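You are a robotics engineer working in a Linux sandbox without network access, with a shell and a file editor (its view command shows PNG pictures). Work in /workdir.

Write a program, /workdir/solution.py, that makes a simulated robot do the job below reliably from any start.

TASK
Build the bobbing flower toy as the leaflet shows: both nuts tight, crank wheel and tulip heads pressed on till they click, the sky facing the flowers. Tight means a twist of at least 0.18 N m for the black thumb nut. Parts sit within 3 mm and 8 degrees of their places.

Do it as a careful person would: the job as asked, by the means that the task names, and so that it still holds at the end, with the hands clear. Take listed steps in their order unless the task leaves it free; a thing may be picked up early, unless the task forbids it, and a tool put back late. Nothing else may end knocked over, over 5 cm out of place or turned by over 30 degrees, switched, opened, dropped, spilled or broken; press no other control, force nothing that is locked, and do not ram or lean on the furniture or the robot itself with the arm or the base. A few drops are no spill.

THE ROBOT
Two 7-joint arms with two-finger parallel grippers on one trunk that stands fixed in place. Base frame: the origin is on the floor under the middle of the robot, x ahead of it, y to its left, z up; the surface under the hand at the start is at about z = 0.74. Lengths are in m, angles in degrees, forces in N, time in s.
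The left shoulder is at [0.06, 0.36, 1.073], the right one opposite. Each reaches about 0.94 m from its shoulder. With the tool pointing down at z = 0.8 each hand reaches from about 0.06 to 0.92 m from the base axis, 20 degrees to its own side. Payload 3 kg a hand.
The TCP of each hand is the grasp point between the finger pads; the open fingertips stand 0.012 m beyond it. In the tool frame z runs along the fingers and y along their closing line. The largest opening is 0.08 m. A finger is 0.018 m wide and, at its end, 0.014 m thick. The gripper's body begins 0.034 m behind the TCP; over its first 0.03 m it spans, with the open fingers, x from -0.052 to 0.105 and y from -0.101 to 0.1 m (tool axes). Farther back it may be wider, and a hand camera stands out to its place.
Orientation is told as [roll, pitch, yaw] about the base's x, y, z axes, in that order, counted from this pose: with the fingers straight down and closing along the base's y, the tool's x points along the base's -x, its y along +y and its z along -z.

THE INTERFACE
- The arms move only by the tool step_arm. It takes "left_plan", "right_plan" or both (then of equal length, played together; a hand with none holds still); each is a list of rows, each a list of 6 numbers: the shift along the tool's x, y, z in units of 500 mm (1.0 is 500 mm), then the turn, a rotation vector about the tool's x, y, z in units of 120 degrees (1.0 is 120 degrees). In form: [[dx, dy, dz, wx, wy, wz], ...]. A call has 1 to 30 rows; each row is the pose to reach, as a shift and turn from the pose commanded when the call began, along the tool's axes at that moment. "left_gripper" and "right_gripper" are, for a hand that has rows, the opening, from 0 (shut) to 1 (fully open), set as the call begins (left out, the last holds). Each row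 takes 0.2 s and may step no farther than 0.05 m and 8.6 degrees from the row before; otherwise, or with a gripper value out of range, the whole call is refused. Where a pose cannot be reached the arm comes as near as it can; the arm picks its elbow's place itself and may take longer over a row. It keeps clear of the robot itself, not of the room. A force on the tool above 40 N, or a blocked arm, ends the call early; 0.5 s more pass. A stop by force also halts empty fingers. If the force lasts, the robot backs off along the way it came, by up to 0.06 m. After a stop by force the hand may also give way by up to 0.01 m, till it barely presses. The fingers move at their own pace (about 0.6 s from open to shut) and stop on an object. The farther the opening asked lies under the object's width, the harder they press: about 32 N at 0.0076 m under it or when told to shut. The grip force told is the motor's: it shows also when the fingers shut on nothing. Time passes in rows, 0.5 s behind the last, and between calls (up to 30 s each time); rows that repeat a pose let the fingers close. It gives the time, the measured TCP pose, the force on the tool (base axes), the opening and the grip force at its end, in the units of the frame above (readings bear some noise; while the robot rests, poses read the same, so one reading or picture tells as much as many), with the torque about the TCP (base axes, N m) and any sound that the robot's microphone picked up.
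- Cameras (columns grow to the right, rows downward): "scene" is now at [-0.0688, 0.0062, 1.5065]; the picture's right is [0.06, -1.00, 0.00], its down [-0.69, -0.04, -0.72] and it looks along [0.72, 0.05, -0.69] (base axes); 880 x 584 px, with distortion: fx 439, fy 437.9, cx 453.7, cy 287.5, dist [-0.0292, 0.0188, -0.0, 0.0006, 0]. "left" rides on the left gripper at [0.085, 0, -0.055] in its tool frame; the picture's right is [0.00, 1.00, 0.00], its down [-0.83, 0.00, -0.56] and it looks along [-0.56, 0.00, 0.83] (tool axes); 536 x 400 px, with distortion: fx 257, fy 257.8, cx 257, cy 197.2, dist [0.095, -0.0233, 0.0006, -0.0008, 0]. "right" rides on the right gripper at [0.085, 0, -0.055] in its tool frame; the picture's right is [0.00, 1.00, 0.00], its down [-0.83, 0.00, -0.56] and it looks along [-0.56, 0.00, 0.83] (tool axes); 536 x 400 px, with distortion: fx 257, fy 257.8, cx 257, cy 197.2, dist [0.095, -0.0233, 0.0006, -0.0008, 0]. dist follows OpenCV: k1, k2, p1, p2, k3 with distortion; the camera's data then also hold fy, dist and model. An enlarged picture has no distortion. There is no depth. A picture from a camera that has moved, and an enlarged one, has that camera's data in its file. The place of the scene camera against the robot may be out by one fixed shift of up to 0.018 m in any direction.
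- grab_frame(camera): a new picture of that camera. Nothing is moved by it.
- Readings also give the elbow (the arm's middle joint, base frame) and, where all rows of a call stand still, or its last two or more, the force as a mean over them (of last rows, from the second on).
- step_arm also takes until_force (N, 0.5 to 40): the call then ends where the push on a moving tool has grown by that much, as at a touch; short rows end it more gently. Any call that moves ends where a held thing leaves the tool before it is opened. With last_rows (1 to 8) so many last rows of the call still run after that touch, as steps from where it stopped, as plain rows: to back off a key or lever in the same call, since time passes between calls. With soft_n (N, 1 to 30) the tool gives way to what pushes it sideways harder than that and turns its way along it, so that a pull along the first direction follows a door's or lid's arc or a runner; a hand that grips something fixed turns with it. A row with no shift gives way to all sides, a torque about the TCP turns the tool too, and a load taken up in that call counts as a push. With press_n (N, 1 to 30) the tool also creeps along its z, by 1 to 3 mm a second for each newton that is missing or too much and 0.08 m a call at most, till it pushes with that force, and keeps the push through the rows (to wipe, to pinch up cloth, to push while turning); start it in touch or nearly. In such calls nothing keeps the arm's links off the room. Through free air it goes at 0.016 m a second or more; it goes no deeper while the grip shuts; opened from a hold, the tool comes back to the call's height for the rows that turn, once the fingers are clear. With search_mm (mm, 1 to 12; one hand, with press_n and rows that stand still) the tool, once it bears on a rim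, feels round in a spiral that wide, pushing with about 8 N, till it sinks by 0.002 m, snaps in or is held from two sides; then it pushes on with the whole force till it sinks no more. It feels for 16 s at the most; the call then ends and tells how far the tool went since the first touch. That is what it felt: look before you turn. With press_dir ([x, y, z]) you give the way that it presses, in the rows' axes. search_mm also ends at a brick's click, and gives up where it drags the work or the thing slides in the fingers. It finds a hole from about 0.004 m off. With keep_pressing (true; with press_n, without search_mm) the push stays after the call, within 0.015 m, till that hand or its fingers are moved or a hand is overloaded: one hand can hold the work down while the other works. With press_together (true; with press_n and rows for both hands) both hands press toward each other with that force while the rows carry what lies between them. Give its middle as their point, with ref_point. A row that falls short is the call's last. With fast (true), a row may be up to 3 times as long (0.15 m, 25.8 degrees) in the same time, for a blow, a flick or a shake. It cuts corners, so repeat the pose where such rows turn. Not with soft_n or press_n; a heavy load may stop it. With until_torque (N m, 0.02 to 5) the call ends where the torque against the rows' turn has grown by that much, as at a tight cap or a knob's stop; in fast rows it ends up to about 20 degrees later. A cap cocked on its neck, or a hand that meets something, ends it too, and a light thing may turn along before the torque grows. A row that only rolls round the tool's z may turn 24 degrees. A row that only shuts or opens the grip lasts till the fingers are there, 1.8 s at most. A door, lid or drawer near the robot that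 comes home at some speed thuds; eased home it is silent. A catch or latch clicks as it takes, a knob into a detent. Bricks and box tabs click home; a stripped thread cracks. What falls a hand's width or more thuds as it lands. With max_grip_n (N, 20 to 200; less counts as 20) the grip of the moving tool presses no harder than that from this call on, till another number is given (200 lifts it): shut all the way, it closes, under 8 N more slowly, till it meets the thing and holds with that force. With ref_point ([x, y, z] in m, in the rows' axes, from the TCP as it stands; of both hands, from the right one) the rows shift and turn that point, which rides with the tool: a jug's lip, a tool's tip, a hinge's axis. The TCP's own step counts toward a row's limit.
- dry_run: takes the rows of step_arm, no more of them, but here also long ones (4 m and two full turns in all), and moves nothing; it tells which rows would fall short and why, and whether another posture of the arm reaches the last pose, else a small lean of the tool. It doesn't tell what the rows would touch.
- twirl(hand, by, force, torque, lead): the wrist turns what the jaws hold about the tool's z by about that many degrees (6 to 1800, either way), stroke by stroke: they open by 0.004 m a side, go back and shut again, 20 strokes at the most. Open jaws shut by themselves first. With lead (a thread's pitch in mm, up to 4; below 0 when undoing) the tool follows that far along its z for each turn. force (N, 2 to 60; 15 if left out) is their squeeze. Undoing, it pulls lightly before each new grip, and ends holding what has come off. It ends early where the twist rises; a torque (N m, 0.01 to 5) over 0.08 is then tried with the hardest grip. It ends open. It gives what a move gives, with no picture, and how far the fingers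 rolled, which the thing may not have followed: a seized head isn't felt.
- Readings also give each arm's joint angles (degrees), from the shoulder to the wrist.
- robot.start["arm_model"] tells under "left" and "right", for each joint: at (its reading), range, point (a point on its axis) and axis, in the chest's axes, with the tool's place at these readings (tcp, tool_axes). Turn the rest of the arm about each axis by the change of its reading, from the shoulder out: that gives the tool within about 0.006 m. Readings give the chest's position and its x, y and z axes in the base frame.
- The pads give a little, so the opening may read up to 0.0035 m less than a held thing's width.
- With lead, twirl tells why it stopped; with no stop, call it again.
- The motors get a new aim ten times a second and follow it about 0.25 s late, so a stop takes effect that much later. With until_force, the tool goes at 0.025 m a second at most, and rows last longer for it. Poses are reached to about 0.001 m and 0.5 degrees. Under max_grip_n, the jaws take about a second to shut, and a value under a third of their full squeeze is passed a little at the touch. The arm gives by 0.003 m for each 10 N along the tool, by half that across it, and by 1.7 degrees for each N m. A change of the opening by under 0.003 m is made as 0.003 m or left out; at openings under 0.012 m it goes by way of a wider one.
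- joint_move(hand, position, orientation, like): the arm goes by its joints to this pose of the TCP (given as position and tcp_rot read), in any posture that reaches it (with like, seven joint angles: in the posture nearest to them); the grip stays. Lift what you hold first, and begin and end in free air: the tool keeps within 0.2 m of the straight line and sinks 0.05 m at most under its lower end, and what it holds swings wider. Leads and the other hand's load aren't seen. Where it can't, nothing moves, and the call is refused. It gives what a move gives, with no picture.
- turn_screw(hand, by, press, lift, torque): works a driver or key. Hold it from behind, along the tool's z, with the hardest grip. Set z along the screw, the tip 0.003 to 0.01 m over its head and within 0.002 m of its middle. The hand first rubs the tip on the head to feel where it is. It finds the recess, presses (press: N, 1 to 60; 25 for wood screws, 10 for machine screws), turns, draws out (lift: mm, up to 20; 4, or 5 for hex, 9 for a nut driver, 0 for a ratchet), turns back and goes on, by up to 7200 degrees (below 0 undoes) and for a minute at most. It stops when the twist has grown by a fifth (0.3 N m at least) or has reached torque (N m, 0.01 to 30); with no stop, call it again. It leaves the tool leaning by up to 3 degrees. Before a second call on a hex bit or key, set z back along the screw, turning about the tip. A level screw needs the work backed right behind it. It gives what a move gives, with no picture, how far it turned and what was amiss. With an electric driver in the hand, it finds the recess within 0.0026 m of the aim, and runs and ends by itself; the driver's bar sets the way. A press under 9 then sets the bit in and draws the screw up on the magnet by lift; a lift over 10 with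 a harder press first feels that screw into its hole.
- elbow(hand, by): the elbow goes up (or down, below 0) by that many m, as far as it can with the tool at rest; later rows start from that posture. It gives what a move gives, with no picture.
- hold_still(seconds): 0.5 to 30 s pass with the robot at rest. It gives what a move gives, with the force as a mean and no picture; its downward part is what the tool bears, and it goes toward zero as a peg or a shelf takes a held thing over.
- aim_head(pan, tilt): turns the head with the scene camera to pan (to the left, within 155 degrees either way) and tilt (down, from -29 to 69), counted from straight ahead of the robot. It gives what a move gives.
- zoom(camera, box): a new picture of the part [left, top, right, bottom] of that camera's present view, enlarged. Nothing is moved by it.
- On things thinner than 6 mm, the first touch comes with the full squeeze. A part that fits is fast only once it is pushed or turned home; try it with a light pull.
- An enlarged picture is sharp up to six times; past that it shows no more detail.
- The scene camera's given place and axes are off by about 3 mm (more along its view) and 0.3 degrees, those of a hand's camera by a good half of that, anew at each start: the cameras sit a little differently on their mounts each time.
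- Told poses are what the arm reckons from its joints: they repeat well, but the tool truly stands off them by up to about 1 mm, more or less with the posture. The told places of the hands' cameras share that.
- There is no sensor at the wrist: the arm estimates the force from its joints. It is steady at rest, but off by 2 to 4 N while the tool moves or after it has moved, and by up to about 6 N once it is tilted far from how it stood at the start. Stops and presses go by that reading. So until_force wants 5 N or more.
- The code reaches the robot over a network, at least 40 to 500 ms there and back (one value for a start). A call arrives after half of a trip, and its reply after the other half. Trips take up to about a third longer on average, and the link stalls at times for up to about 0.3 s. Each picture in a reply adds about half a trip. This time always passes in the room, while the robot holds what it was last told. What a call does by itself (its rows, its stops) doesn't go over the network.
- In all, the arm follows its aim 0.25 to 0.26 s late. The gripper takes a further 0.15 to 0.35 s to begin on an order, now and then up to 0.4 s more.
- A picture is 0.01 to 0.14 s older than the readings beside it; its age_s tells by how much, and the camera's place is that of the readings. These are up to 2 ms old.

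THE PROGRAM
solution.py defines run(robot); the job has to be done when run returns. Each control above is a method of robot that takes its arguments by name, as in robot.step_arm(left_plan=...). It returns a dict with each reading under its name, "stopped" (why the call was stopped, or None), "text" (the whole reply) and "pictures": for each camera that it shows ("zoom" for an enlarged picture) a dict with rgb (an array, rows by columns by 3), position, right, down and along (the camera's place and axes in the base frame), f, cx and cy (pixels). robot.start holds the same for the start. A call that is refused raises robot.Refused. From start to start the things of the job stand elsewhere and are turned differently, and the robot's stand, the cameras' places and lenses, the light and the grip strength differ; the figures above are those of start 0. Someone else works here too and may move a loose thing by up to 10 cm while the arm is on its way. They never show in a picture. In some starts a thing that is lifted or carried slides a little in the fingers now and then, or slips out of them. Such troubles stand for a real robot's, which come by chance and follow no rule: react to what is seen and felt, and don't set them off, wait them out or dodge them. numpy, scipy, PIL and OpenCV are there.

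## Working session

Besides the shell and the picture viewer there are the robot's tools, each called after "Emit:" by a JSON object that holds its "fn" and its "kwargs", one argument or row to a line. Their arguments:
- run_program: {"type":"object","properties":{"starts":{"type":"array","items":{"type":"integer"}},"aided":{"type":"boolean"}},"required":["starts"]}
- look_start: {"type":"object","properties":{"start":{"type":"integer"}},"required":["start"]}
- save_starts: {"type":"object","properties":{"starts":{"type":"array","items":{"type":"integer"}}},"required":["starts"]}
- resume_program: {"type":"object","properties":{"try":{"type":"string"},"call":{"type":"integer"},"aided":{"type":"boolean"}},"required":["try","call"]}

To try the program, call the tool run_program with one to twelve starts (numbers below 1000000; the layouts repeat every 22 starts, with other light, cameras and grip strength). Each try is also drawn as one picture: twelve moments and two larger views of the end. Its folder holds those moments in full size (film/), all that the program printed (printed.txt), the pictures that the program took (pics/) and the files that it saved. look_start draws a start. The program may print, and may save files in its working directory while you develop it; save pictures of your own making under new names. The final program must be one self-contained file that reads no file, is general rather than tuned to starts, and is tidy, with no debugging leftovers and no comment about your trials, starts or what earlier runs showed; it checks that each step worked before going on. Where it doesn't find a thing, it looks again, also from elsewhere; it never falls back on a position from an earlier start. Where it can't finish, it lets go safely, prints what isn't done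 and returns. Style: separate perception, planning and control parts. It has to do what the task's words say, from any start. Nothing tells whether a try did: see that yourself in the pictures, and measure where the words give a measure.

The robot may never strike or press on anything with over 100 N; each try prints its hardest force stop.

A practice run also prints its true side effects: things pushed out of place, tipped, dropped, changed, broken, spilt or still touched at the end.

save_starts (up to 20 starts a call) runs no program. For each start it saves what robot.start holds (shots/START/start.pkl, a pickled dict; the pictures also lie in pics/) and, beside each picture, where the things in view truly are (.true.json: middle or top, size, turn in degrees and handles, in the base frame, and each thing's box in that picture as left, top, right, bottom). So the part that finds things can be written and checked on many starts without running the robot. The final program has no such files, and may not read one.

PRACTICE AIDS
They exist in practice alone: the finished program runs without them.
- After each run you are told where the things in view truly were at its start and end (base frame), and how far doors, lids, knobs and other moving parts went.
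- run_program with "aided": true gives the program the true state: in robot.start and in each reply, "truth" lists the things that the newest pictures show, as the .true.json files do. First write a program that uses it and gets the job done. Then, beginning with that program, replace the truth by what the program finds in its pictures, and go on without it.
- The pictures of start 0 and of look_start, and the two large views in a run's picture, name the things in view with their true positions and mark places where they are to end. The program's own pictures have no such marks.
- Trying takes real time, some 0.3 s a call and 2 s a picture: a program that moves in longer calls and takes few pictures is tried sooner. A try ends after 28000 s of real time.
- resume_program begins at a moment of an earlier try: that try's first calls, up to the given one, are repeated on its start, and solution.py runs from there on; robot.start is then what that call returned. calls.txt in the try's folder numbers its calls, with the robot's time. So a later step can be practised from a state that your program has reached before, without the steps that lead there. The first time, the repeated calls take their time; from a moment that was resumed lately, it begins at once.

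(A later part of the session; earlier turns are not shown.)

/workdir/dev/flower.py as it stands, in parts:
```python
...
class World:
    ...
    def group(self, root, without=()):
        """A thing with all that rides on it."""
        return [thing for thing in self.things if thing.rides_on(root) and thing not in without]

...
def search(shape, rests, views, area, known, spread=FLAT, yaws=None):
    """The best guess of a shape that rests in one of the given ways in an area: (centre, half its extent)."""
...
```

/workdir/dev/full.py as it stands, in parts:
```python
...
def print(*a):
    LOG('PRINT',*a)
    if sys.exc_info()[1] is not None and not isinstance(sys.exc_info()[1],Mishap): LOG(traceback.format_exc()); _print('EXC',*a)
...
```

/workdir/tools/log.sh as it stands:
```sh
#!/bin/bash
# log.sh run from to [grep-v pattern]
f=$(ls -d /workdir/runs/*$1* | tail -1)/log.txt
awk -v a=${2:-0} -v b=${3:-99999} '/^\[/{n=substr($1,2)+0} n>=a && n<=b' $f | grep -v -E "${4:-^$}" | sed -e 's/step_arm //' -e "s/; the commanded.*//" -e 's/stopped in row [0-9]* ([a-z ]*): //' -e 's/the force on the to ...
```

View /workdir/pics/a.png

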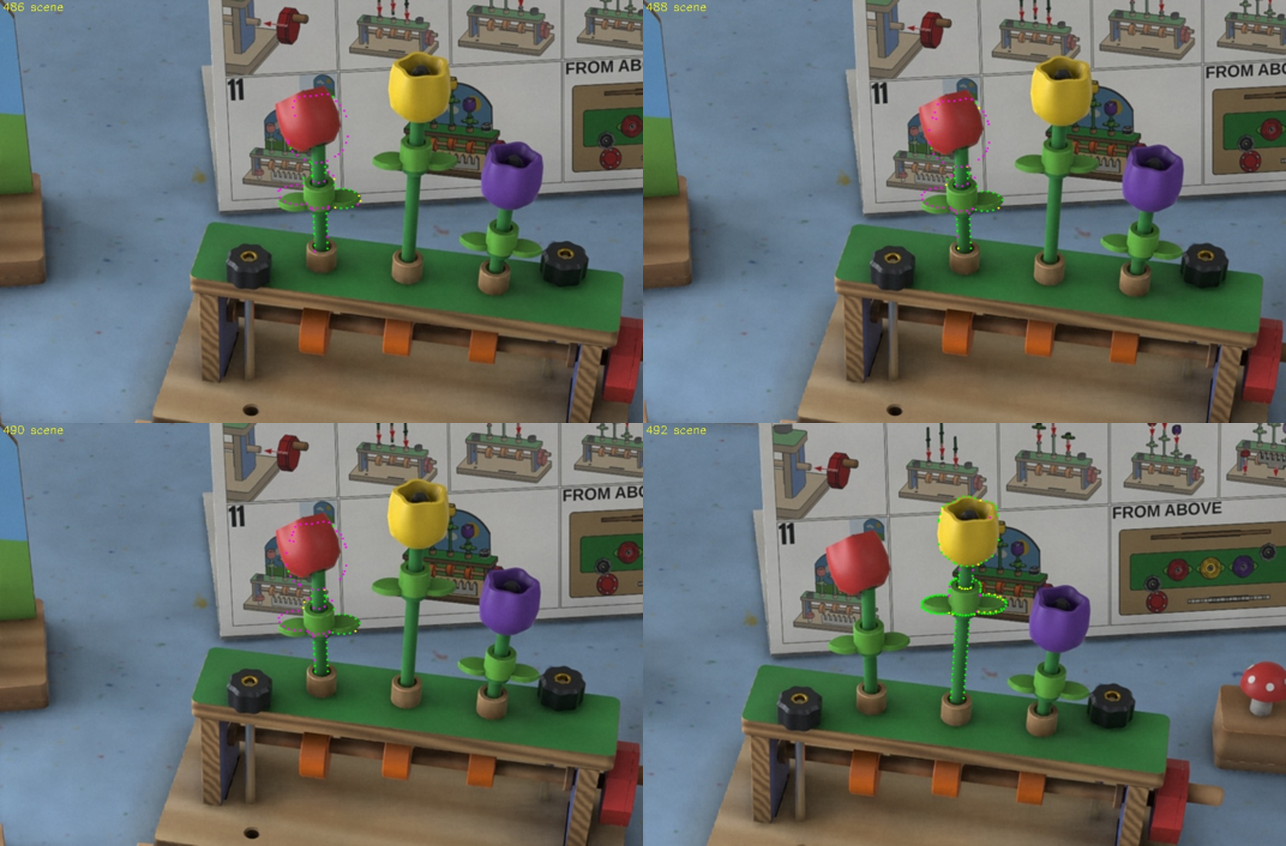

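```bash
cd /workdir && n=$(grep -n "install red tulip" runs/055_start345/log.txt | head -1 | sed 's/.*\[\([0-9]*\) .*/\1/'); echo $n; W=230 tools/log.sh 055_start345 $n 478 | grep -v "leaflet" | cut -c1-230 | head -150
```

```text
395
[395] left 24 {left_gripper: 1.0} [ 400.2 549.8 1000. ] yaw -25 lean 0>-115 F [ 0.6 -1.3 -1.5] o 77.7 (J, [-32, -22, 3, 153, 2, 49, -56]) 
[395] === checkpoint i14 call 395
[395] install red tulip
[395] misfit red tulip out -193.2 beside 331.9 askew 2.9
[395] plan red tulip
[395] -> plan 
 pick right [ 743.1 -255. 757.9] yaw 123 lean 15>123 open 56 back [ 8. -12. 53.] cost 0.0 in-part [-0. 0. 18.]
 place right [733.2 80.7 944.4] yaw 72 lean 15>61 open 56 back [ -7. -12. 53.] cost 0.0 in-part [ 0. -0. 18.] 1.5s
[395] take red tulip
[396] right 26 {right_gripper: 0.7} [ 750.3 -267.3 811.6] yaw 123 lean 15>123 F [-2.2 1. 0.6] o 56.3 (J, [15, 50, -14, 82, 28, 59, -133]) 
[397] fit [397] red tulip s0.98 n156 d[ 0.3 -0.7 0.1 0. 0. 0.2] {}
[398] right 1 {} [ 749.5 -264.7 800.1] yaw 123 lean 15>123 F [-2.8 1.5 1.2] o 56.3 
[399] right 7 {until_force: 8} [ 743.9 -256.1 758.5] yaw 123 lean 15>123 F [-1.6 1.3 0.6] o 56.3 
[400] fit [400] red tulip s0.84 n110 d[ 0. 0.5 -0.3 -0.1 0. 1.6] {}
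[401] right 4 {until_force: 8} [ 743.9 -255.4 758. ] yaw 123 lean 15>123 F [-2.1 0.3 0.5] o 56.3 
[402] right 1 {right_gripper: 0.0} [ 743.8 -255.5 757.9] yaw 123 lean 15>123 F [-2.2 0.4 0.5] o 33.1 
[403] right 3 {} [ 743.2 -255.7 772.3] yaw 123 lean 15>123 F [-3. 1.4 -0.6] o 33.1 
[403] carry
[404] right 20 {} [731.1 82.8 998.4] yaw 72 lean 15>61 F [-1.1 1. -2.1] o 33.1 (J, [44, 47, -19, 65, 25, 59, -51]) 
[405] fit [405] red tulip s0.83 n124 d[-0.1 -0.3 -0. 0.3 -0.9 1. ] {}
[406] right 6 {until_force: 8} [731.1 80.4 962.6] yaw 72 lean 14>59 F [-1.7 1.7 1.1] o 33.1 
[406] eyes_on right
[407] left 23 {left_gripper: 1.0} [ 697.4 220.4 1026.4] yaw -75 lean 6>-73 F [2.9 0.4 1.1] o 77.7 (J, [-7, 20, 21, 101, -2, 58, -62]) 
[407] -> eyes_on [right, left] 7.4s
[407] measure right red tulip
[409] fit [408, 409] red tulip s0.87 n188 d[-0.1 -0.3 -0.1 0.2 -0.7 1.7] {left: [0.3, -0.6, -1.1]}
[409] fit [408, 409] grp s0.90 n290 d[ 0.8 0. 0.1 2.4 -1.3 -0. ] {left: [0.4, 1.4, -0.3]}
[409] fit [408, 409] grp s0.91 n293 d[ 1.2 0. -5.1 2.3 -1.3 -0. ] {left: [0.2, 0.9, 0.4]}
[409] fit [408, 409] red tulip s0.89 n190 d[-0.5 -0. 0.4 -0.1 -0.6 0.8] | grp s0.91 n291 d[-0.1 -0. -0.5 -0.2 -0.1 -0. ] {left: [0.3, 0.5, -0.3]}
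[410] right 5 {until_force: 8} [732.9 80.5 958.6] yaw 72 lean 13>56 F [-2.3 0.3 0.7] o 33.1 
[410] insert right red tulip
[411] right 11 {until_force: 7} [733.3 80.7 952.4] yaw 72 lean 13>58 F [-1.5 0.4 2.2] o 33.1 STOP touch
[412] right 5 {press_n: 9, , search_mm: 3} [734.1 82.3 950.9] yaw 71 lean 14>57 F [-2.4 1. 9. ] o 33.1 
[412] click_on right red tulip
[413] right 8 {press_n: 12, } [734.4 82.3 950.6] yaw 72 lean 14>58 F [-1. 0.5 11.7] o 33.1 
[414] right 8 {press_n: 17, } [734.5 82.6 950. ] yaw 72 lean 14>57 F [-1.3 0.2 16.1] o 33.1 
[415] right 8 {press_n: 22, } [735.5 82.3 949.9] yaw 72 lean 14>57 F [-1.6 0.9 22. ] o 33.1 
[416] right 8 {press_n: 26, } [735.6 82.1 949.5] yaw 72 lean 14>56 F [-0.9 1. 25.1] o 33.0 
[417] right 8 {press_n: 30, } [736.2 83.7 943.6] yaw 72 lean 14>56 F [ 0. 3.2 25.2] o 33.1 
[418] right 8 {press_n: 30, } [734.2 83.7 922.1] yaw 72 lean 14>58 F [ 0.8 5.4 17.2] o 27.2 
[418] TEXT heard: snap
[419] right 8 {press_n: 1, } [733.1 83.3 922.7] yaw 72 lean 14>59 F [0.9 5.7 1.2] o 27.0 
[419] withdraw right medium stem
[420] right 1 {right_gripper: 0.7} [733.6 83.6 924.7] yaw 72 lean 14>59 F [-2.1 1.7 3.4] o 56.2 
[421] right 10 {} [727. 69.3 976.3] yaw 72 lean 13>60 F [ 0.1 1.4 -0.3] o 56.2 
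[421] check red tulip
[423] fit [422, 423] grp s0.90 n189 d[-0.6 -1.2 0.1 -0.1 0.1 0.2] {left: [0.5, -0.4, -0.5], right: [-0.4, 0.7, -0.0]}
[423] fit [422, 423] grp s0.79 n146 d[ 0.4 0.1 4.7 -2.6 0.3 -0. ] {left: [0.1, -0.2, 0.6], right: [-0.2, 0.6, -3.3]}
[423] fit [422, 423] grp s0.91 n153 d[ 0.7 -0. 1.3 -2.6 0.2 -0. ] {left: [0.0, 0.3, 0.0], right: [0.0, 0.3, -0.8]}
[423] fit [422, 423] grp s0.93 n110 d[-0.1 0.3 3.2 -2.5 2.6 -0. ] {left: [0.7, -0.1, -1.2], right: [-0.9, 0.0, -0.6]}
[423] fit [422, 423] grp s0.91 n108 d[-0.2 -0. -0.7 -2.2 2.4 -0. ] {left: [0.4, -0.6, 0.6], right: [-0.4, 0.3, -0.3]}
[423] fit [422, 423] grp s0.46 n174 d[ 3.3 -1.4 -1.2 0.1 -3.2 -0. ] {left: [1.4, 2.3, 0.0], right: [0.2, 0.9, 0.6]}
[423] fit [422, 423] grp s0.41 n173 d[ 1.5 -1.9 -2.3 0.9 -4.7 -0. ] {left: [1.8, 1.3, 0.8], right: [0.2, 0.1, 0.5]}
[424] left 23 {left_gripper: 1.0} [399.7 550.3 999.9] yaw -25 lean 0>1 F [-0.2 -0.5 0.7] o 77.7 (J, [-29, -22, 0, 153, 0, 49, -54]) 
[424] === checkpoint i15 call 424
[424] install yellow tulip
[424] misfit yellow tulip out -212.4 beside 356.4 askew 2.7
[424] plan yellow tulip
[424] -> plan 
 pick right [ 759.6 -328.5 757.9] yaw -43 lean 15>-43 open 56 back [-10. 10. 53.] cost 0.0 in-part [-0. 0. 18.]
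 place right [739.1 25.5 973.3] yaw 26 lean 13>33 open 56 back [-10. -7. 54.] cost 0.0 in-part [-0. 0. 18.] 1.9s
[424] take yellow tulip
[425] right 30 {right_gripper: 0.7} [ 747.7 -318.9 812.4] yaw -43 lean 15>-43 F [ 0. -1.8 0. ] o 56.2 (J, [42, 52, -40, 100, 34, 32, 31]) 
[426] right 3 {} [ 749.3 -318.8 811.2] yaw -43 lean 15>-43 F [ 0.6 -1.3 1.5] o 56.2 
[427] fit [427] yellow tulip s0.89 n157 d[-1.1 -0.7 0.2 -0. -0. -0.4] {}
[428] right 1 {} [ 749.9 -322.2 800.9] yaw -43 lean 15>-43 F [-0.2 -1.6 1.9] o 56.2 
[429] right 7 {until_force: 8} [ 758.5 -328.6 757.8] yaw -43 lean 15>-43 F [-1. -1.2 2.1] o 56.2 
[430] fit [430] yellow tulip s0.91 n99 d[-0.3 0.1 -0.2 0. -0. -0.8] {}
[431] right 1 {right_gripper: 0.0} [ 758.5 -328.6 757.8] yaw -43 lean 15>-43 F [-0.9 -1.3 2.2] o 33.3 
[432] right 3 {} [ 758.5 -328.7 772.9] yaw -43 lean 15>-43 F [-0.1 -2.2 0.4] o 33.3 
[432] carry
[433] right 20 {} [ 742. 25.5 1026.9] yaw 26 lean 13>32 F [-1.8 0.2 0.2] o 33.3 (J, [46, 42, -25, 71, 20, 59, -6]) 
[434] fit [434] yellow tulip s0.94 n80 d[-0.2 0.1 -0.4 0.1 1.3 -0.1] {}
[435] right 6 {until_force: 8} [739.3 25.7 991.3] yaw 26 lean 14>32 F [-1.9 0.7 -1.3] o 33.3 
[435] eyes_on right
[436] left 19 {left_gripper: 1.0} [ 739.6 220.6 1021.9] yaw -96 lean 16>-106 F [1.1 0. 1. ] o 77.7 (J, [-6, 31, 18, 85, 8, 68, -89]) 
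[437] left 7 {} [ 779.9 179.8 1023.7] yaw -105 lean 18>-105 F [ 1.7 -0.5 1.7] o 77.7 
[437] -> eyes_on [right, left] 7.7s
[437] measure right yellow tulip
[439] fit [438, 439] yellow tulip s0.87 n188 d[-0.2 0.1 -0.3 0. -0.9 0.1] {left: [-0.8, -0.5, 0.0]}
[439] fit [438, 439] grp s0.67 n337 d[ 0.3 0.1 2.6 -2. 0.6 0. ] {left: [-0.0, 0.1, -0.5]}
[439] fit [438, 439] grp s0.93 n292 d[ 0.3 1.2 1. -1.7 0.3 -0. ] {left: [0.6, 0.3, -0.4]}
[439] fit [438, 439] yellow tulip s0.86 n193 d[-0.2 -0. 0.1 -0.4 -0.1 -0.6] | grp s0.93 n293 d[-0.4 -0.3 0.3 0.1 -0.1 -0. ] {left: [0.3, 0.1, -0.1]}
[440] right 4 {until_force: 8} [738.4 25.9 988.5] yaw 26 lean 13>31 F [-1.1 1.2 0.3] o 33.3 
[440] insert right yellow tulip
[441] right 11 {until_force: 7} [737.3 26.3 979.8] yaw 26 lean 13>30 F [-1.3 1. 4.4] o 33.3 
[441] click_on right yellow tulip
[442] right 8 {press_n: 12, } [737.8 26.1 973.5] yaw 26 lean 13>30 F [-2. 1.5 8.3] o 33.3 
[442] TEXT heard: snap
[443] right 8 {press_n: 1, } [737. 25.7 974.5] yaw 26 lean 13>30 F [-3.1 0.7 0. ] o 33.3 
[443] withdraw right long stem
[444] right 1 {right_gripper: 0.7} [737. 25.7 974.6] yaw 26 lean 12>31 F [-2.7 -0.1 0. ] o 56.3 
[445] right 10 {} [ 726.5 19. 1027.9] yaw 26 lean 12>31 F [-1.8 0. -0.9] o 56.3 
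[445] check yellow tulip
[447] fit [446, 447] grp s0.88 n213 d[ 0.1 -0.2 0. -0.1 0.1 -0.2] {left: [-0.1, -0.4, -0.0], right: [0.1, 0.4, -0.1]}
[447] fit [446, 447] grp s0.85 n181 d[ 0.8 -0.1 6.8 -2.6 -0.7 -0. ] {left: [-0.3, 0.5, -1.3], right: [0.5, 0.3, -2.5]}
[447] fit [446, 447] grp s0.87 n182 d[ 0.8 -0.3 2.2 -2.5 -0.7 -0. ] {left: [-0.4, 0.2, -0.0], right: [0.8, 0.6, -1.2]}
[447] fit [446, 447] grp s0.86 n131 d[ 0.3 -0.1 3.9 -2.3 2.2 -0. ] {left: [-0.6, -0.0, -0.7], right: [0.7, 0.3, -1.5]}
[447] fit [446, 447] grp s0.83 n137 d[-0.1 -0.3 -0.5 -2.2 2.2 -0. ] {left: [-0.8, -0.5, 0.7], right: [1.1, 0.4, -0.4]}
[447] fit [446, 447] grp s0.54 n172 d[ 0.1 -0.1 -0.2 1.3 -0.1 -0. ] {right: [0.3, 0.1, -0.1]}
[447] fit [446, 447] grp s0.49 n173 d[ 0.3 -0.2 -4. 1.2 -0.7 -0. ] {left: [-0.6, -0.8, 1.5], right: [0.8, 1.1, 0.8]}
[448] left 19 {left_gripper: 1.0} [ 443.2 509.9 1022.1] yaw -34 lean 2>-93 F [ 2.3 0.5 -1.3] o 77.7 (J, [-24, -20, 2, 147, 3, 53, -58]) 
[449] left 7 {} [ 399.9 550.6 1001.1] yaw -25 lean 0>-172 F [1. 0.7 1. ] o 77.7 
[449] === checkpoint i16 call 449
[449] straighten leaf pair
[450] right 19 {right_gripper: 1.0} [ 487. -394.2 1027. ] yaw 25 lean 4>27 F [-3.1 0.2 0.4] o 80.0 (J, [36, -25, -41, 146, -18, 51, -16]) 
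[451] right 11 {} [ 400.7 -549.8 1000.9] yaw 25 lean 0>-65 F [-0.8 1.1 -0.1] o 80.0 
[452] joint_move right 0 {position: [0.4, -0.55, 1.0], orientation: [0.0, 0.0, 25.0], like: [-22, -25, -8, 152, -4, 53, -51]} [ 400.2 -549.9 999.8] yaw 25 lean 0>-155 F [-2.4 0.7 0.8] o 80.0 (J, [-18, -22, -11, 153, -6, 49, -50]) 
[453] fit [453] grp s0.90 n96 d[ 0.4 0.3 1.9 -2.7 2.2 -0. ] {scene: [-0.4, 0.7, -1.9]}
[453] fit [453] grp s0.91 n106 d[ 0.4 -0.6 -0.2 -2.5 2.2 -0. ] {scene: [1.1, 0.6, 0.2]}
[453] fit [453] leaf pair s0.88 n128 d[-0.3 -0.2 -0.6 -0.1 -0.4 -1.8] {scene: [0.2, 0.5, 0.6]}
[453] fit [453] leaf pair s0.88 n128 d[ -0.3 -0.2 -0.6 -0. -0.4 -31.8] {scene: [0.2, 0.5, 0.6]}
[453] fit [453] leaf pair s0.23 n146 d[-0.3 -0.2 -0.6 0.3 -0.1 -7.9] {scene: [0.3, 0.6, 0.6]}
[453] fit [453] leaf pair s0.25 n136 d[ -0.3 -0.2 -0.6 0.4 -0. -18.6] {scene: [0.2, 0.5, 0.6]}
[453] fit [453] leaf pair s0.50 n105 d[-0.4 -0. -0.5 -0.8 -0.9 6.8] {scene: [0.6, 0.5, 0.5]}
[453] fit [453] leaf pair s0.52 n102 d[-0.4 -0.1 -0.6 -0.3 -0.5 -7.9] {scene: [0.5, 0.5, 0.6]}
[453] slide short stem
[453] grips_on short stem
[453] -> grips_on 
 pick right [732.2 -29. 924.7] yaw 40 lean 30>47 open 56 back [-19. -20. 48.] cost 0.0 in-part [ 0. -0. 106.]
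 place right [732.2 -29. 924.7] yaw 87 lean 32>92 open 56 back [ 1. -29. 46.] cost 0.0 in-part [ 0. -0. 106.] 0.4s
[454] right 19 {right_gripper: 0.7} [ 651. -150.5 1001.7] yaw 37 lean 24>46 F [-1.7 0.5 -0.4] o 56.0 (J, [11, 10, 8, 123, 22, 26, -36]) 
[455] right 9 {} [713.4 -48.2 972. ] yaw 40 lean 30>47 F [-1.4 1.2 -0.8] o 56.0 
[456] fit [456] grp s0.91 n88 d[ 1.5 -1. 4.2 -3.6 1.2 0. ] {}
[456] fit [456] grp s0.93 n92 d[ 1.7 -1.5 -1.4 -3.4 1.3 0. ] {}
[457] right 1 {} [717.5 -44.5 961.6] yaw 41 lean 28>47 F [-2.7 1.6 -0.8] o 56.0 
[458] right 7 {until_force: 8} [733.3 -28.9 923.9] yaw 40 lean 29>47 F [-2.1 -1.3 -0.3] o 56.0 
[459] fit [459] grp s0.76 n94 d[ 2.4 -1. 4.5 -1.7 1.9 0. ] {}
[459] fit [459] grp s0.82 n90 d[ 1.7 -1.4 -1.5 -2.8 1.7 -0. ] {}
[460] right 4 {until_force: 8} [731.4 -29.7 922.7] yaw 40 lean 29>47 F [-2.4 1.3 0.1] o 56.0 
[461] right 1 {right_gripper: 0.0} [731.4 -29.8 922.8] yaw 40 lean 29>47 F [-2.5 1.5 0.1] o 33.3 
[462] right 30 {} [732. -29.5 922.9] yaw 84 lean 32>90 F [-2. 2.5 0.5] o 33.3 (J, [-1, 44, 29, 88, 15, 42, -76]) 
[463] right 4 {} [731.6 -30.7 923.1] yaw 87 lean 32>92 F [-2.6 3.3 1.6] o 33.3 
[463] withdraw right
[464] right 1 {right_gripper: 0.7} [731.6 -30.7 923.1] yaw 87 lean 32>92 F [-2.7 3.2 1.6] o 56.3 
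[465] right 10 {} [733.1 -59.6 969.9] yaw 87 lean 32>92 F [-2.2 3.6 0.4] o 56.3 
[466] fit [466] grp s0.83 n86 d[ 1.9 0.6 3.9 -1.5 0.6 -0. ] {}
[466] fit [466] grp s0.87 n85 d[ 2.3 0.5 -1.4 -1.5 1. -0. ] {}
[467] right 20 {right_gripper: 1.0} [ 466.5 -452.7 1000.1] yaw 38 lean 7>91 F [-2.7 1.3 0.1] o 80.0 (J, [-29, -16, 14, 147, 13, 52, -62]) 
[468] right 9 {} [ 399.3 -549. 1000.2] yaw 25 lean 0>-155 F [-1.1 0.7 0. ] o 80.0 
[469] fit [469] grp s0.95 n111 d[ 0.6 0.3 1.6 -2.5 2.1 -0. ] {scene: [-0.5, 1.1, -1.6]}
[469] fit [469] grp s0.95 n110 d[ 0.6 -0.5 -0.5 -2.3 2. -0. ] {scene: [1.0, 1.0, 0.5]}
[469] fit [469] leaf pair s0.91 n148 d[-0.4 0. -0.6 -0.4 -0.1 -0.4] {scene: [0.1, 0.7, 0.6]}
[469] fit [469] leaf pair s0.91 n149 d[ -0.4 0. -0.6 -0.4 -0.2 -30.3] {scene: [0.1, 0.7, 0.6]}
[469] fit [469] leaf pair s0.30 n123 d[-0.4 0.1 -0.6 0.2 -0.2 -9.9] {scene: [0.3, 0.6, 0.6]}
[469] fit [469] leaf pair s0.54 n101 d[-0.4 0.5 -0.8 -0.6 -0.1 -3.1] {scene: [0.9, 0.7, 0.8]}
[469] fit [469] leaf pair s0.29 n118 d[-0.5 0.1 -0.5 -0.1 0.1 3.8] {scene: [0.3, 0.8, 0.6]}
[469] fit [469] leaf pair s0.90 n147 d[-0.4 0. -0.6 -0.4 0. 29.6] {scene: [0.1, 0.7, 0.6]}
[469] straighten leaf pair
[470] fit [470] grp s0.56 n109 d[ 0.4 0. -0.2 0.5 -0.9 -0. ] {scene: [0.0, 0.7, 0.2]}
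```

```bash
cd /workdir && cat > /tmp/t.py <<'E'
import re,glob,sys,numpy as np
for f in sorted(glob.glob('runs/05[235]_start*/log.txt')):
    L=open(f).read().split('\n'); 
    for i,l in enumerate(L):
        m=re.search(r'insert (left|right) (\w+) tulip',l)
        if not m: continue
        def pos(x):
            k=re.search(r'\[\s*([-\d.]+)\s+([-\d.]+)\s+([-\d.]+)\s*\] yaw (\S+) lean (\d+)\S* F \[\s*([-\d.]+)\s+([-\d.]+)\s+([-\d.]+)',x); return np.array([float(v) for v in k.groups()]) if k else None
        j=i-1
        while 'step_arm '+m.group(1) not in L[j]: j-=1
        p0=pos(L[j]); out=[]
        for x in L[i+1:i+25]:
            if 'withdraw' in x or '!!' in x: break
            p=pos(x)
            if p is not None:
                t='S' if 'search' in x else 'P'+re.search(r"'press_n': (\d+)",x).group(1) if 'press_n' in x else 'T' if 'STOP' in x else 'L'
                out.append(f"{t}:{p0[2]-p[2]:.1f}"+(f"({p[0]-p0[0]:.1f},{p[1]-p0[1]:.1f})" if t in 'STL' else '')+(f"F{p[7]:.0f}" if t in 'TL' else ''))
            elif 'heard' in x: out.append('*')
        print(f.split('/')[1][4:],m.group(2)[0],m.group(1)[0],int(p0[4]),' '.join(out))
E
python /tmp/t.py | cut -c6-170
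```

```text
311 p r 2 L:9.2(1.1,1.3)F4 P12:16.8 * P1:16.3
311 r r 16 L:9.0(0.9,-0.3)F4 P12:16.4 * P1:15.6
311 y r 12 L:8.7(-0.3,0.6)F4 P12:16.1 * P1:15.4
312 p r 15 L:9.1(0.8,-1.3)F4 P12:17.2 * P1:17.1
312 r r 18 L:9.2(0.0,1.0)F3 P12:17.3 * P1:16.8
312 y r 13 L:9.1(0.1,-0.4)F2 P12:15.6 * P1:15.3
313 p r 1 L:10.3(0.3,-0.4)F4 P12:17.9 * P1:17.4
313 r r 18 L:9.7(1.1,0.7)F4 P12:16.3 * P1:15.6
313 y r 13 L:9.4(0.1,1.1)F5 P12:15.8 * P1:15.5
314 p r 70 T:9.3(0.2,0.8)F4 P12:12.3 P17:16.8 * P1:13.7
314 r r 14 T:5.1(1.9,0.3)F4 S:10.5(3.1,-2.0) P12:12.2 P17:16.8 * P1:13.9
314 y r 15 L:8.7(0.4,0.5)F7 P12:11.4 P17:16.4 * P1:13.0
315 p r 29 L:8.5(0.2,0.1)F6 P12:12.1 P17:17.3 * P1:16.2
315 r r 17 L:8.9(0.7,0.3)F4 P12:16.8 * P1:13.4
315 y r 13 L:8.8(-0.2,0.1)F5 P12:12.0 P17:16.6 * P1:15.3
316 p r 1 L:10.1(-0.5,0.7)F4 P12:16.6 * P1:15.7
316 r r 18 L:9.7(1.1,0.6)F6 P12:13.5 P17:17.8 * P1:14.8
316 y r 13 L:10.3(-0.6,0.8)F4 P12:16.7 * P1:15.3
317 p r 1 L:9.5(0.2,-0.3)F3 P12:17.3 * P1:16.8
317 r r 16 L:9.1(0.9,0.1)F4 P12:15.9 * P1:15.6
317 y r 15 L:9.1(0.1,0.4)F3 P12:15.7 * P1:15.3
318 p r 1 L:10.0(0.8,1.2)F3 P12:17.3 * P1:17.0
318 r r 17 T:6.5(0.5,-0.5)F1 S:7.9(-0.7,-2.1) P12:8.1 P17:8.5 P22:8.8 P26:9.2 P30:9.7 P30:18.9 * P1:17.5
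318 y r 16 L:9.4(0.2,-0.1)F4 P12:16.2 * P1:15.6
319 p r 3 T:10.4(-1.1,0.9)F1 P12:17.5 * P1:17.0
319 r r 16 L:9.6(0.9,1.3)F2 P12:16.7 * P1:16.6
319 y r 14 L:8.4(-0.4,1.5)F2 P12:16.4 * P1:15.9
320 p r 15 L:6.6(0.5,0.6)F8 S:9.8(-1.5,-1.1) P12:10.0 P17:10.5 P22:16.1 P26:17.7 P30:21.5 * P1:20.4
320 r r 17 L:8.1(-0.3,-0.6)F6 P12:12.0 P17:16.7 * P1:12.8
320 y r 42 L:9.5(1.1,0.3)F5 P12:15.6 * P1:15.0
321 p r 0 T:7.5(0.0,0.4)F1 S:16.7(3.0,-0.4) * P1:16.7
321 r r 17 L:10.2(0.3,-0.4)F4 P12:17.7 * P1:17.1
321 y r 14 L:8.8(-0.8,-0.9)F3 P12:16.2 * P1:15.9
322 p r 2 L:9.4(-0.6,0.3)F3 P12:17.3 * P1:16.9
322 r r 17 L:8.8(0.5,0.7)F3 P12:16.2 * P1:15.9
322 y r 15 L:9.7(-1.3,0.0)F3 P12:16.4 * P1:15.7
323 p r 2 L:10.1(0.9,0.6)F5 P12:17.3 * P1:17.1
323 r r 16 L:9.1(0.9,0.8)F3 P12:17.0 * P1:16.4
323 y r 14 L:9.7(0.8,-0.1)F5 P12:12.1 P17:16.6 * P1:15.5
324 p r 2 L:10.1(-0.2,0.4)F5 P12:16.5 * P1:16.0
324 r r 16 L:9.9(0.3,-0.4)F4 P12:16.5 * P1:15.9
324 y r 15 L:10.2(-1.1,-0.1)F5 P12:16.2 * P1:15.1
325 p r 1 L:9.7(0.6,0.0)F4 P12:17.3 * P1:16.7
325 r r 17 L:8.6(1.7,0.7)F4 P12:15.7 * P1:15.7
325 y r 14 L:8.4(1.0,0.3)F5 P12:15.4 * P1:14.2
326 p r 14 T:8.5(0.3,0.7)F1 P12:16.4 * P1:16.0
326 r r 15 L:9.0(0.6,-0.3)F4 P12:16.7 * P1:16.0
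326 y r 13 L:9.4(-1.6,-0.5)F5 P12:16.0 * P1:15.5
327 p r 15 L:10.5(0.8,0.0)F4 P12:13.2 P17:18.4 * P1:17.5
327 r r 16 L:6.1(1.7,0.6)F8 S:14.2(0.2,1.1) * P1:14.3
327 y r 17 L:9.6(0.1,0.6)F6 P12:12.8 P17:17.5 * P1:15.8
328 p r 28 T:5.3(0.0,0.6)F4 S:10.2(-4.8,-1.6) P12:10.4 P17:10.7 P22:11.1 P26:12.2 P30:13.3 P30:13.5 P1:8.7
329 p r 15 L:9.2(0.8,-0.3)F5 P12:17.2 * P1:16.9
329 r r 16 L:9.6(1.2,0.3)F4 P12:16.0 * P1:15.8
329 y r 3 L:9.7(0.7,0.4)F5 P12:15.6 * P1:14.1
330 p r 2 L:8.1(1.1,-0.9)F4 P12:16.1 * P1:15.7
330 r r 49 L:8.8(-0.3,-0.1)F3 P12:15.8 * P1:15.0
330 y r 12 L:9.8(-0.2,0.5)F4 P12:15.8 * P1:15.3
339 p r 1 L:10.0(0.4,0.2)F5 P12:17.3 * P1:16.5
339 r r 16 L:9.7(0.2,0.2)F3 P12:16.6 * P1:16.2
339 y r 14 L:8.8(0.8,0.1)F5 P12:11.4 P17:15.6 * P1:14.7
340 p r 2 L:8.9(0.8,0.2)F3 P12:16.7 * P1:16.0
340 r r 14 L:9.6(-0.2,0.4)F4 P12:16.9 * P1:16.2
340 y r 12 L:9.9(0.2,0.4)F2 P12:17.2 * P1:17.3
341 p r 13 L:9.0(1.8,0.4)F7 P12:12.2 P17:17.0 * P1:15.1
341 r r 16 L:9.7(0.1,-0.2)F6 P12:13.1 P17:17.3 * P1:14.7
341 y r 14 L:8.4(0.1,0.5)F5 P12:11.4 P17:15.9 * P1:13.3
343 p r 1 L:10.3(-0.3,0.8)F5 P12:17.4 * P1:16.4
343 r r 15 L:8.5(0.7,-0.1)F5 P12:16.0 * P1:14.4
343 y r 13 T:5.9(-1.1,0.7)F2 S:14.2(1.4,-0.8) * P1:14.3
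331 p r 29 L:9.3(0.8,-0.8)F2 P12:17.6 * P1:17.1
331 r r 16 L:10.2(-0.1,0.5)F2 P12:16.6 * P1:15.6
331 y r 16 L:8.4(0.5,0.2)F2 P12:15.1 * P1:14.5
332 p r 3 L:9.2(-0.2,2.5)F1 P12:18.0 * P1:17.2
332 r r 17 L:8.8(1.0,0.4)F2 P12:16.5 * P1:16.2
332 y r 14 L:8.9(0.3,-0.2)F2 P12:15.7 * P1:15.5
333 p r 1 L:10.0(1.2,0.0)F4 P12:12.6 P17:17.9 * P1:16.9
333 r r 16 L:9.8(-0.3,0.3)F4 P12:16.6 * P1:16.4
333 y r 14 L:9.2(-1.0,-0.3)F4 P12:15.5 * P1:15.1
334 p r 15 L:9.6(0.5,0.4)F4 P12:16.8 * P1:15.7
334 r r 15 L:9.0(0.9,-0.5)F4 P12:16.0 * P1:14.3
334 y r 16 L:10.2(-0.1,1.1)F3 P12:17.0 * P1:15.5
335 p r 4 L:9.7(0.8,-0.9)F3 P12:17.7 * P1:17.0
335 r r 17 L:9.4(0.4,1.1)F4 P12:16.7 * P1:16.2
335 y r 12 L:9.3(0.5,-0.5)F3 P12:16.0 * P1:15.5
337 p r 30 L:10.0(-1.2,0.3)F4 P12:17.0 * P1:15.1
337 r r 16 L:10.1(0.8,-1.3)F4 P12:16.5 * P1:16.0
337 y r 14 L:9.8(0.7,0.7)F5 P12:12.5 P17:17.0 * P1:15.7
338 p r 14 L:9.6(1.4,-1.0)F4 P12:16.1 * P1:15.7
338 r r 15 L:9.9(1.1,0.2)F4 P12:17.7 * P1:17.3
338 y r 13 L:9.2(-0.3,0.1)F4 P12:15.4 * P1:14.3
342 p r 14 L:8.5(0.1,0.1)F5 P12:15.8 * P1:15.0
342 r r 18 L:9.6(1.7,0.5)F2 P12:16.1 * P1:15.7
342 y r 15 L:8.4(-0.1,-0.5)F2 P12:16.0 * P1:15.5
344 p r 8 L:8.9(-0.4,0.3)F3 P12:17.1 * P1:16.8
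344 r r 15 L:9.1(0.4,0.4)F2 P12:16.7 * P1:16.4
344 y r 12 L:9.2(-0.4,0.2)F3 P12:15.6 * P1:15.5
345 p r 4 L:9.5(0.6,-0.4)F4 P12:17.2 * P1:16.4
345 r r 13 T:6.2(0.4,0.2)F2 S:7.7(1.2,1.8) P12:8.0 P17:8.6 P22:8.7 P26:9.1 P30:15.0 P30:36.5 * P1:35.9
345 y r 13 L:8.7(-1.1,0.4)F4 P12:15.0 * P1:14.0
346 p r 1 L:10.0(0.9,0.3)F3 P12:17.6 * P1:16.6
346 r r 16 T:5.5(1.0,1.3)F2 S:11.4(4.7,1.4) P12:16.3 * P1:15.7
346 y r 45 T:8.8(-0.1,-0.3)F-0 P12:16.2 * P1:15.6
```

```bash
cd /workdir && grep -n -A14 "def tulip_shape\|def stem_shape" src/20_shapes.py; python tools/ov.py 055_start345 2 1.1 408 409 422 423
```

```text
174:def stem_shape(length):
175-    return Shape(lathe([(0, 0), (2.9, 0), (3.85, 1), (3.85, length - 0.7), (2.9, length + 0.3), (0, length + 0.3)],
176-                       GREEN, n=16),
177-                 lathe([(0, -3), (7.25, -3), (7.25, 0), (0, 0)], GREEN, at_mm(0, 0, length - 44), 16))
178-
179-
180-def leaf_shape():
181-    edge = [(7, 5.6), (11, 6.9), (15, 7), (19, 5.6), (22, 3.3)]
182-    blade = [(x, -y) for x, y in edge] + [(24.2, 0)] + edge[::-1]
183-    hub = lathe([(4.3, 0), (8.9, 0), (8.9, 14.3), (8.2, 15), (4.3, 15), (4.3, 0)], [LIME] * 4 + [PLAIN])
184-    return Shape(hub, prism(blade, 0, 3.5, LIME), prism(blade, 0, 3.5, LIME, HALF_TURN))
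185-
186-
187:def tulip_shape(paint):
188-    return Shape(lobed([(0, 0, 0), (9.5, 0, 0), (15.6, 0.1, 6), (17.1, 0.2, 12), (16.8, 0.4, 22), (14.1, 1.5, 30),
189-                        (11.9, 1.5, 30), (9, 0, 18), (0, 0, 18)], [paint] * 6 + [PLAIN] * 2, 5))
190-
191-
192-def toadstool_shape():
193-    return Shape(lathe([(0, 0), (3, 0), (4, 1), (4, 14), (6.9, 14), (6.9, 31.8), (0, 31.8)], WHITE, n=16),
194-                 lathe([(0, 31.8), (15.6, 31.8), (16.8, 34), (15.7, 39.6), (12.6, 43.7), (9.8, 46.6), (4, 48.3), (0, 48.7)], RED))
195-
196-
197-def fence_shape():
198-    picket = np.array([(-6, 20), (6, 20), (6, 45.3), (0, 53.7), (-6, 45.3)])
199-    outlines = [rectangle(132, 14.8, (0, 21.4)), rectangle(60, 14, (0, 7))] + [picket + (20 * k, 0) for k in range(-3, 4)]
200-    return Shape(*[prism(outline, -3, 3, WHITE, UPRIGHT) for outline in outlines])
201-
/workdir/runs/055_start345 4
```

View /workdir/pics/a.png

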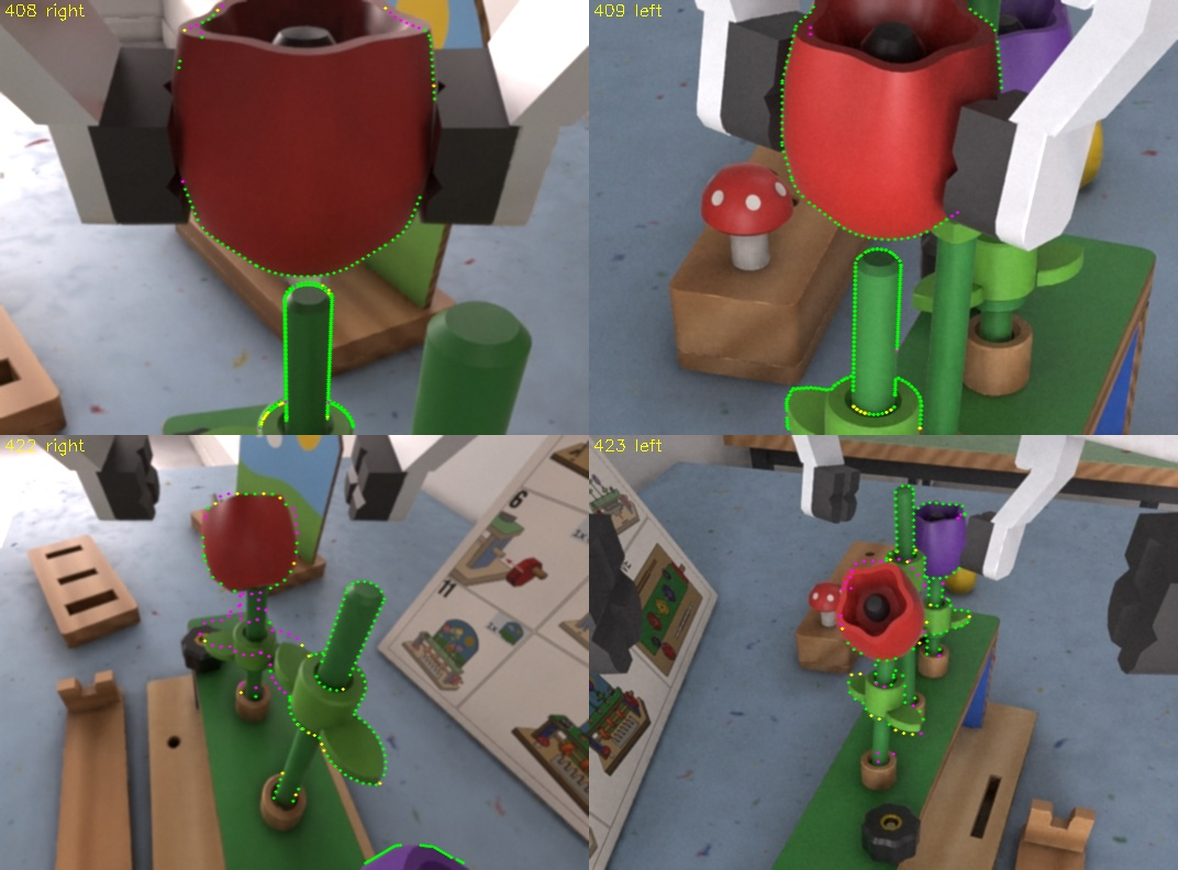

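```bash
cd /workdir && cat > /tmp/t2.py <<'E'
import re,glob,sys,numpy as np
rows=[]
for f in sorted(glob.glob('runs/05[235]_start*/log.txt')):
    L=open(f).read().split('\n'); 
    for i,l in enumerate(L):
        m=re.search(r'insert (left|right) (\w+) tulip',l)
        if not m: continue
        def pos(x):
            k=re.search(r'\[\s*([-\d.]+)\s+([-\d.]+)\s+([-\d.]+)\s*\] yaw (\S+) lean (\d+)\S* F \[\s*([-\d.]+)\s+([-\d.]+)\s+([-\d.]+)',x); return np.array([float(v) for v in k.groups()]) if k else None
        js=[j for j in range(i) if 'step_arm right' in L[j]][-2:]; p00,p0=pos(L[js[0]]),pos(L[js[1]])
        k=[j for j in range(i) if 'step_arm left' in L[j]][-1]; h=pos(L[k])
        eyes=[L[j] for j in range(i) if '-> eyes_on' in L[j]][-1]
        fit=[L[j] for j in range(i) if ' fit ' in L[j]][-1]
        p=pos(L[i+1]); d=(h[3]-p0[3]+180)%360-180
        rows.append((p0[2]-p[2],f.split('/')[1][9:],m.group(2)[0],re.search(r"\[('.*')\]",eyes).group(1).replace("'",''),int(p0[3]),int(d),int(h[4]),(p0-p00)[:2].round(1),(p-p0)[:2].round(1),re.findall(r's(\d\.\d+) n',fit),fit[fit.index('{'):]))
for r in sorted(rows,key=lambda r:r[0])[:30]: print(f'{r[0]:.1f}',*r[1:])
print([abs(r[5]) for r in sorted(rows,key=lambda r:r[0])[30:] if 'left' in r[3]])
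E
python /tmp/t2.py; grep -n -A28 "^def view_worth" src/50_planning.py;  grep -n -A22 "^def lookouts" src/50_planning.py
```

```text
5.1 314 r right, left 75 -135 6 [-1.2  1.3] [1.9 0.3] ['0.86', '0.92'] {'left': [-0.2, -0.5, 0.2]}
5.3 328 p right, left -159 99 18 [ 1.  -2.3] [0.  0.6] ['0.70', '0.89'] {'left': [-0.2, -0.6, -0.2]}
5.5 346 r right, left 56 -101 18 [-1.7  0.3] [1.  1.3] ['0.73', '0.87'] {'left': [0.6, -0.0, -0.4]}
5.9 343 y right, left 44 -134 6 [-1.1 -0.5] [-1.1  0.7] ['0.92', '0.90'] {'left': [0.5, -0.8, -0.8]}
6.1 327 r right, left 40 -115 18 [ 0.5 -0.2] [1.7 0.6] ['0.84', '0.91'] {'left': [0.5, -0.6, -0.4]}
6.2 345 r right, left 72 -147 6 [1.8 0.1] [0.4 0.2] ['0.89', '0.91'] {'left': [0.3, 0.5, -0.3]}
6.5 318 r right, left 60 -120 6 [ 0.2 -1.4] [ 0.5 -0.5] ['0.86', '0.92'] {}
6.6 320 p right, left 43 -88 18 [-1.4 -0.3] [0.5 0.6] ['0.88', '0.91'] {'left': [1.2, 0.3, -0.5]}
7.5 321 p right, left 45 -165 18 [2.6 0. ] [0.  0.4] ['0.93', '0.87'] {}
8.1 330 p right, left 41 -146 6 [0.  0.1] [ 1.1 -0.9] ['0.95', '0.94'] {}
8.1 320 r right, left 43 -118 18 [0.1 0.2] [-0.3 -0.6] ['0.91', '0.87'] {'left': [0.1, -0.6, -0.1]}
8.4 319 y right, left 41 -146 6 [ 0.5 -1.2] [-0.4  1.5] ['0.89', '0.89'] {}
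8.4 341 y right, left 27 -132 6 [-1.3  0.2] [0.1 0.5] ['0.94', '0.87'] {'left': [0.4, -0.4, -0.7]}
8.4 325 y right, left 42 -147 6 [-2.2 -1.9] [1.  0.3] ['0.87', '0.89'] {'left': [0.3, -0.5, -0.8]}
8.4 331 y right, left 83 172 6 [-0.3  0.4] [0.5 0.2] ['0.86', '0.92'] {'left': [-0.2, -0.5, -0.4]}
8.4 342 y right, left 27 -132 6 [-2.1  0.3] [-0.1 -0.5] ['0.94', '0.93'] {'left': [0.2, 0.8, 0.3]}
8.5 315 p right, left 41 -86 18 [-1.6 -1.5] [0.2 0.1] ['0.94', '0.99'] {}
8.5 326 p right, left 44 -119 6 [ 1.  -1.4] [0.3 0.7] ['0.77', '0.91'] {'left': [1.2, -0.6, -1.1]}
8.5 343 r right, left 61 -91 18 [-2.  -0.4] [ 0.7 -0.1] ['0.78', '0.96'] {'left': [1.1, -0.2, -0.3]}
8.5 342 p right, left 118 167 6 [0.9 0.4] [0.1 0.1] ['0.83', '0.88'] {'left': [0.1, -0.8, -0.4]}
8.6 325 r right, left 73 -148 6 [-0.3 -0.1] [1.7 0.7] ['0.91', '0.87'] {}
8.7 314 y right, left 28 -132 6 [-1.7  0.5] [0.4 0.5] ['0.85', '0.91'] {'left': [0.4, -0.1, -0.4]}
8.7 311 y right, left 27 -132 18 [-2.2 -1.2] [-0.3  0.6] ['0.86', '0.95'] {'left': [0.5, -0.3, -0.5]}
8.7 345 y right, left 26 -131 18 [-0.9  0.2] [-1.1  0.4] ['0.86', '0.93'] {'left': [0.3, 0.1, -0.1]}
8.8 315 y right, left 26 -86 18 [-1.  -0.5] [-0.2  0.1] ['0.83', '0.97'] {}
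8.8 321 y right, left 44 -149 6 [-1.1  0.5] [-0.8 -0.9] ['0.93', '0.95'] {'left': [0.2, 0.7, 0.3]}
8.8 322 r right, left 61 -136 6 [ 0.4 -1.3] [0.5 0.7] ['0.87', '0.90'] {'left': [0.4, -0.4, -0.3]}
8.8 339 y right, left 42 -132 6 [-3.4 -0.9] [0.8 0.1] ['0.92', '0.87'] {'left': [0.3, -0.5, -0.4]}
8.8 332 r right, left 72 168 6 [-1.1 -2.7] [1.  0.4] ['0.84', '0.98'] {}
8.8 346 y right, left 43 -118 6 [-1.5  1.3] [-0.1 -0.3] ['0.89', '0.83'] {'left': [0.9, 0.0, -0.1]}
[73, 117, 162, 88, 168, 119, 150, 26, 114, 133, 159, 98, 116, 132, 177, 130, 133, 117, 115, 163, 134, 85, 120, 134, 37, 96, 135, 133, 134, 180, 101, 118, 116, 86, 31, 131, 144, 117, 173, 132, 135, 132, 86, 149, 127, 149, 115, 118, 147, 92, 87, 134, 86, 132, 163, 104, 176, 117, 91, 100, 100, 119, 118, 121, 120, 131, 98, 143, 134, 165, 81, 101, 85]
783:def view_worth(eye, scope, first_eye, shapes, others):
784-    """What a second picture from that eye adds to one from the first."""
785-    crossing = np.sin(np.radians(angle_between(scope[0] - eye, scope[0] - first_eye)))
786-    return crossing * np.prod(np.minimum(visible_outline(eye, scope, shapes, others), 80) / 80) ** (1 / len(shapes))
787-
788-
789-def looking(target, yaw, dip, distance):
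790-    """The tool pose at which a hand's camera looks at the target with that heading and dip."""
791-    T = tool_pose((0, 0, 0), yaw, 36 - dip)
792-    return shift(target - distance * apply(turn(Z, yaw) @ turn(Y, dip), X) - apply(T, EYE)) @ T
793-
794-
795-def lookouts(side, scope, first_eye, shapes, others, space):
796-    """Clear tool poses from which a hand's camera sees the scope well, the best first, with their worth."""
797-    (target, radius), options = scope, []
798-    for yaw, dip, distance in grid(range(-165, 180, 15), (18, 30, 45), 1.25 * radius + np.array([0.21, 0.28, 0.36])):
799-        T = looking(target, yaw, dip, distance)
800-        crossing = np.sin(np.radians(angle_between(target - apply(T, EYE), target - first_eye)))
801-        options.append((crossing, (1.2 - distance) / (1 + 0.2 * float(strain(side, T)) + space.aversion(T)), T))
802-    found = []
803-    for crossing, ease, T in sorted(options, key=lambda option: -option[0] * option[1]):
804-        if len(found) == 24 or crossing * ease <= max([0] + [worth for worth, _ in found]):
805-            break
806-        if space.hand_gap(side, T, WIDE_OPEN) > 0.02:
807-            found.append((ease * view_worth(apply(T, EYE), scope, first_eye, shapes, others), T))
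808-    return sorted(found, key=lambda option: -option[0])
795:def lookouts(side, scope, first_eye, shapes, others, space):
796-    """Clear tool poses from which a hand's camera sees the scope well, the best first, with their worth."""
797-    (target, radius), options = scope, []
798-    for yaw, dip, distance in grid(range(-165, 180, 15), (18, 30, 45), 1.25 * radius + np.array([0.21, 0.28, 0.36])):
799-        T = looking(target, yaw, dip, distance)
800-        crossing = np.sin(np.radians(angle_between(target - apply(T, EYE), target - first_eye)))
801-        options.append((crossing, (1.2 - distance) / (1 + 0.2 * float(strain(side, T)) + space.aversion(T)), T))
802-    found = []
803-    for crossing, ease, T in sorted(options, key=lambda option: -option[0] * option[1]):
804-        if len(found) == 24 or crossing * ease <= max([0] + [worth for worth, _ in found]):
805-            break
806-        if space.hand_gap(side, T, WIDE_OPEN) > 0.02:
807-            found.append((ease * view_worth(apply(T, EYE), scope, first_eye, shapes, others), T))
808-    return sorted(found, key=lambda option: -option[0])
```

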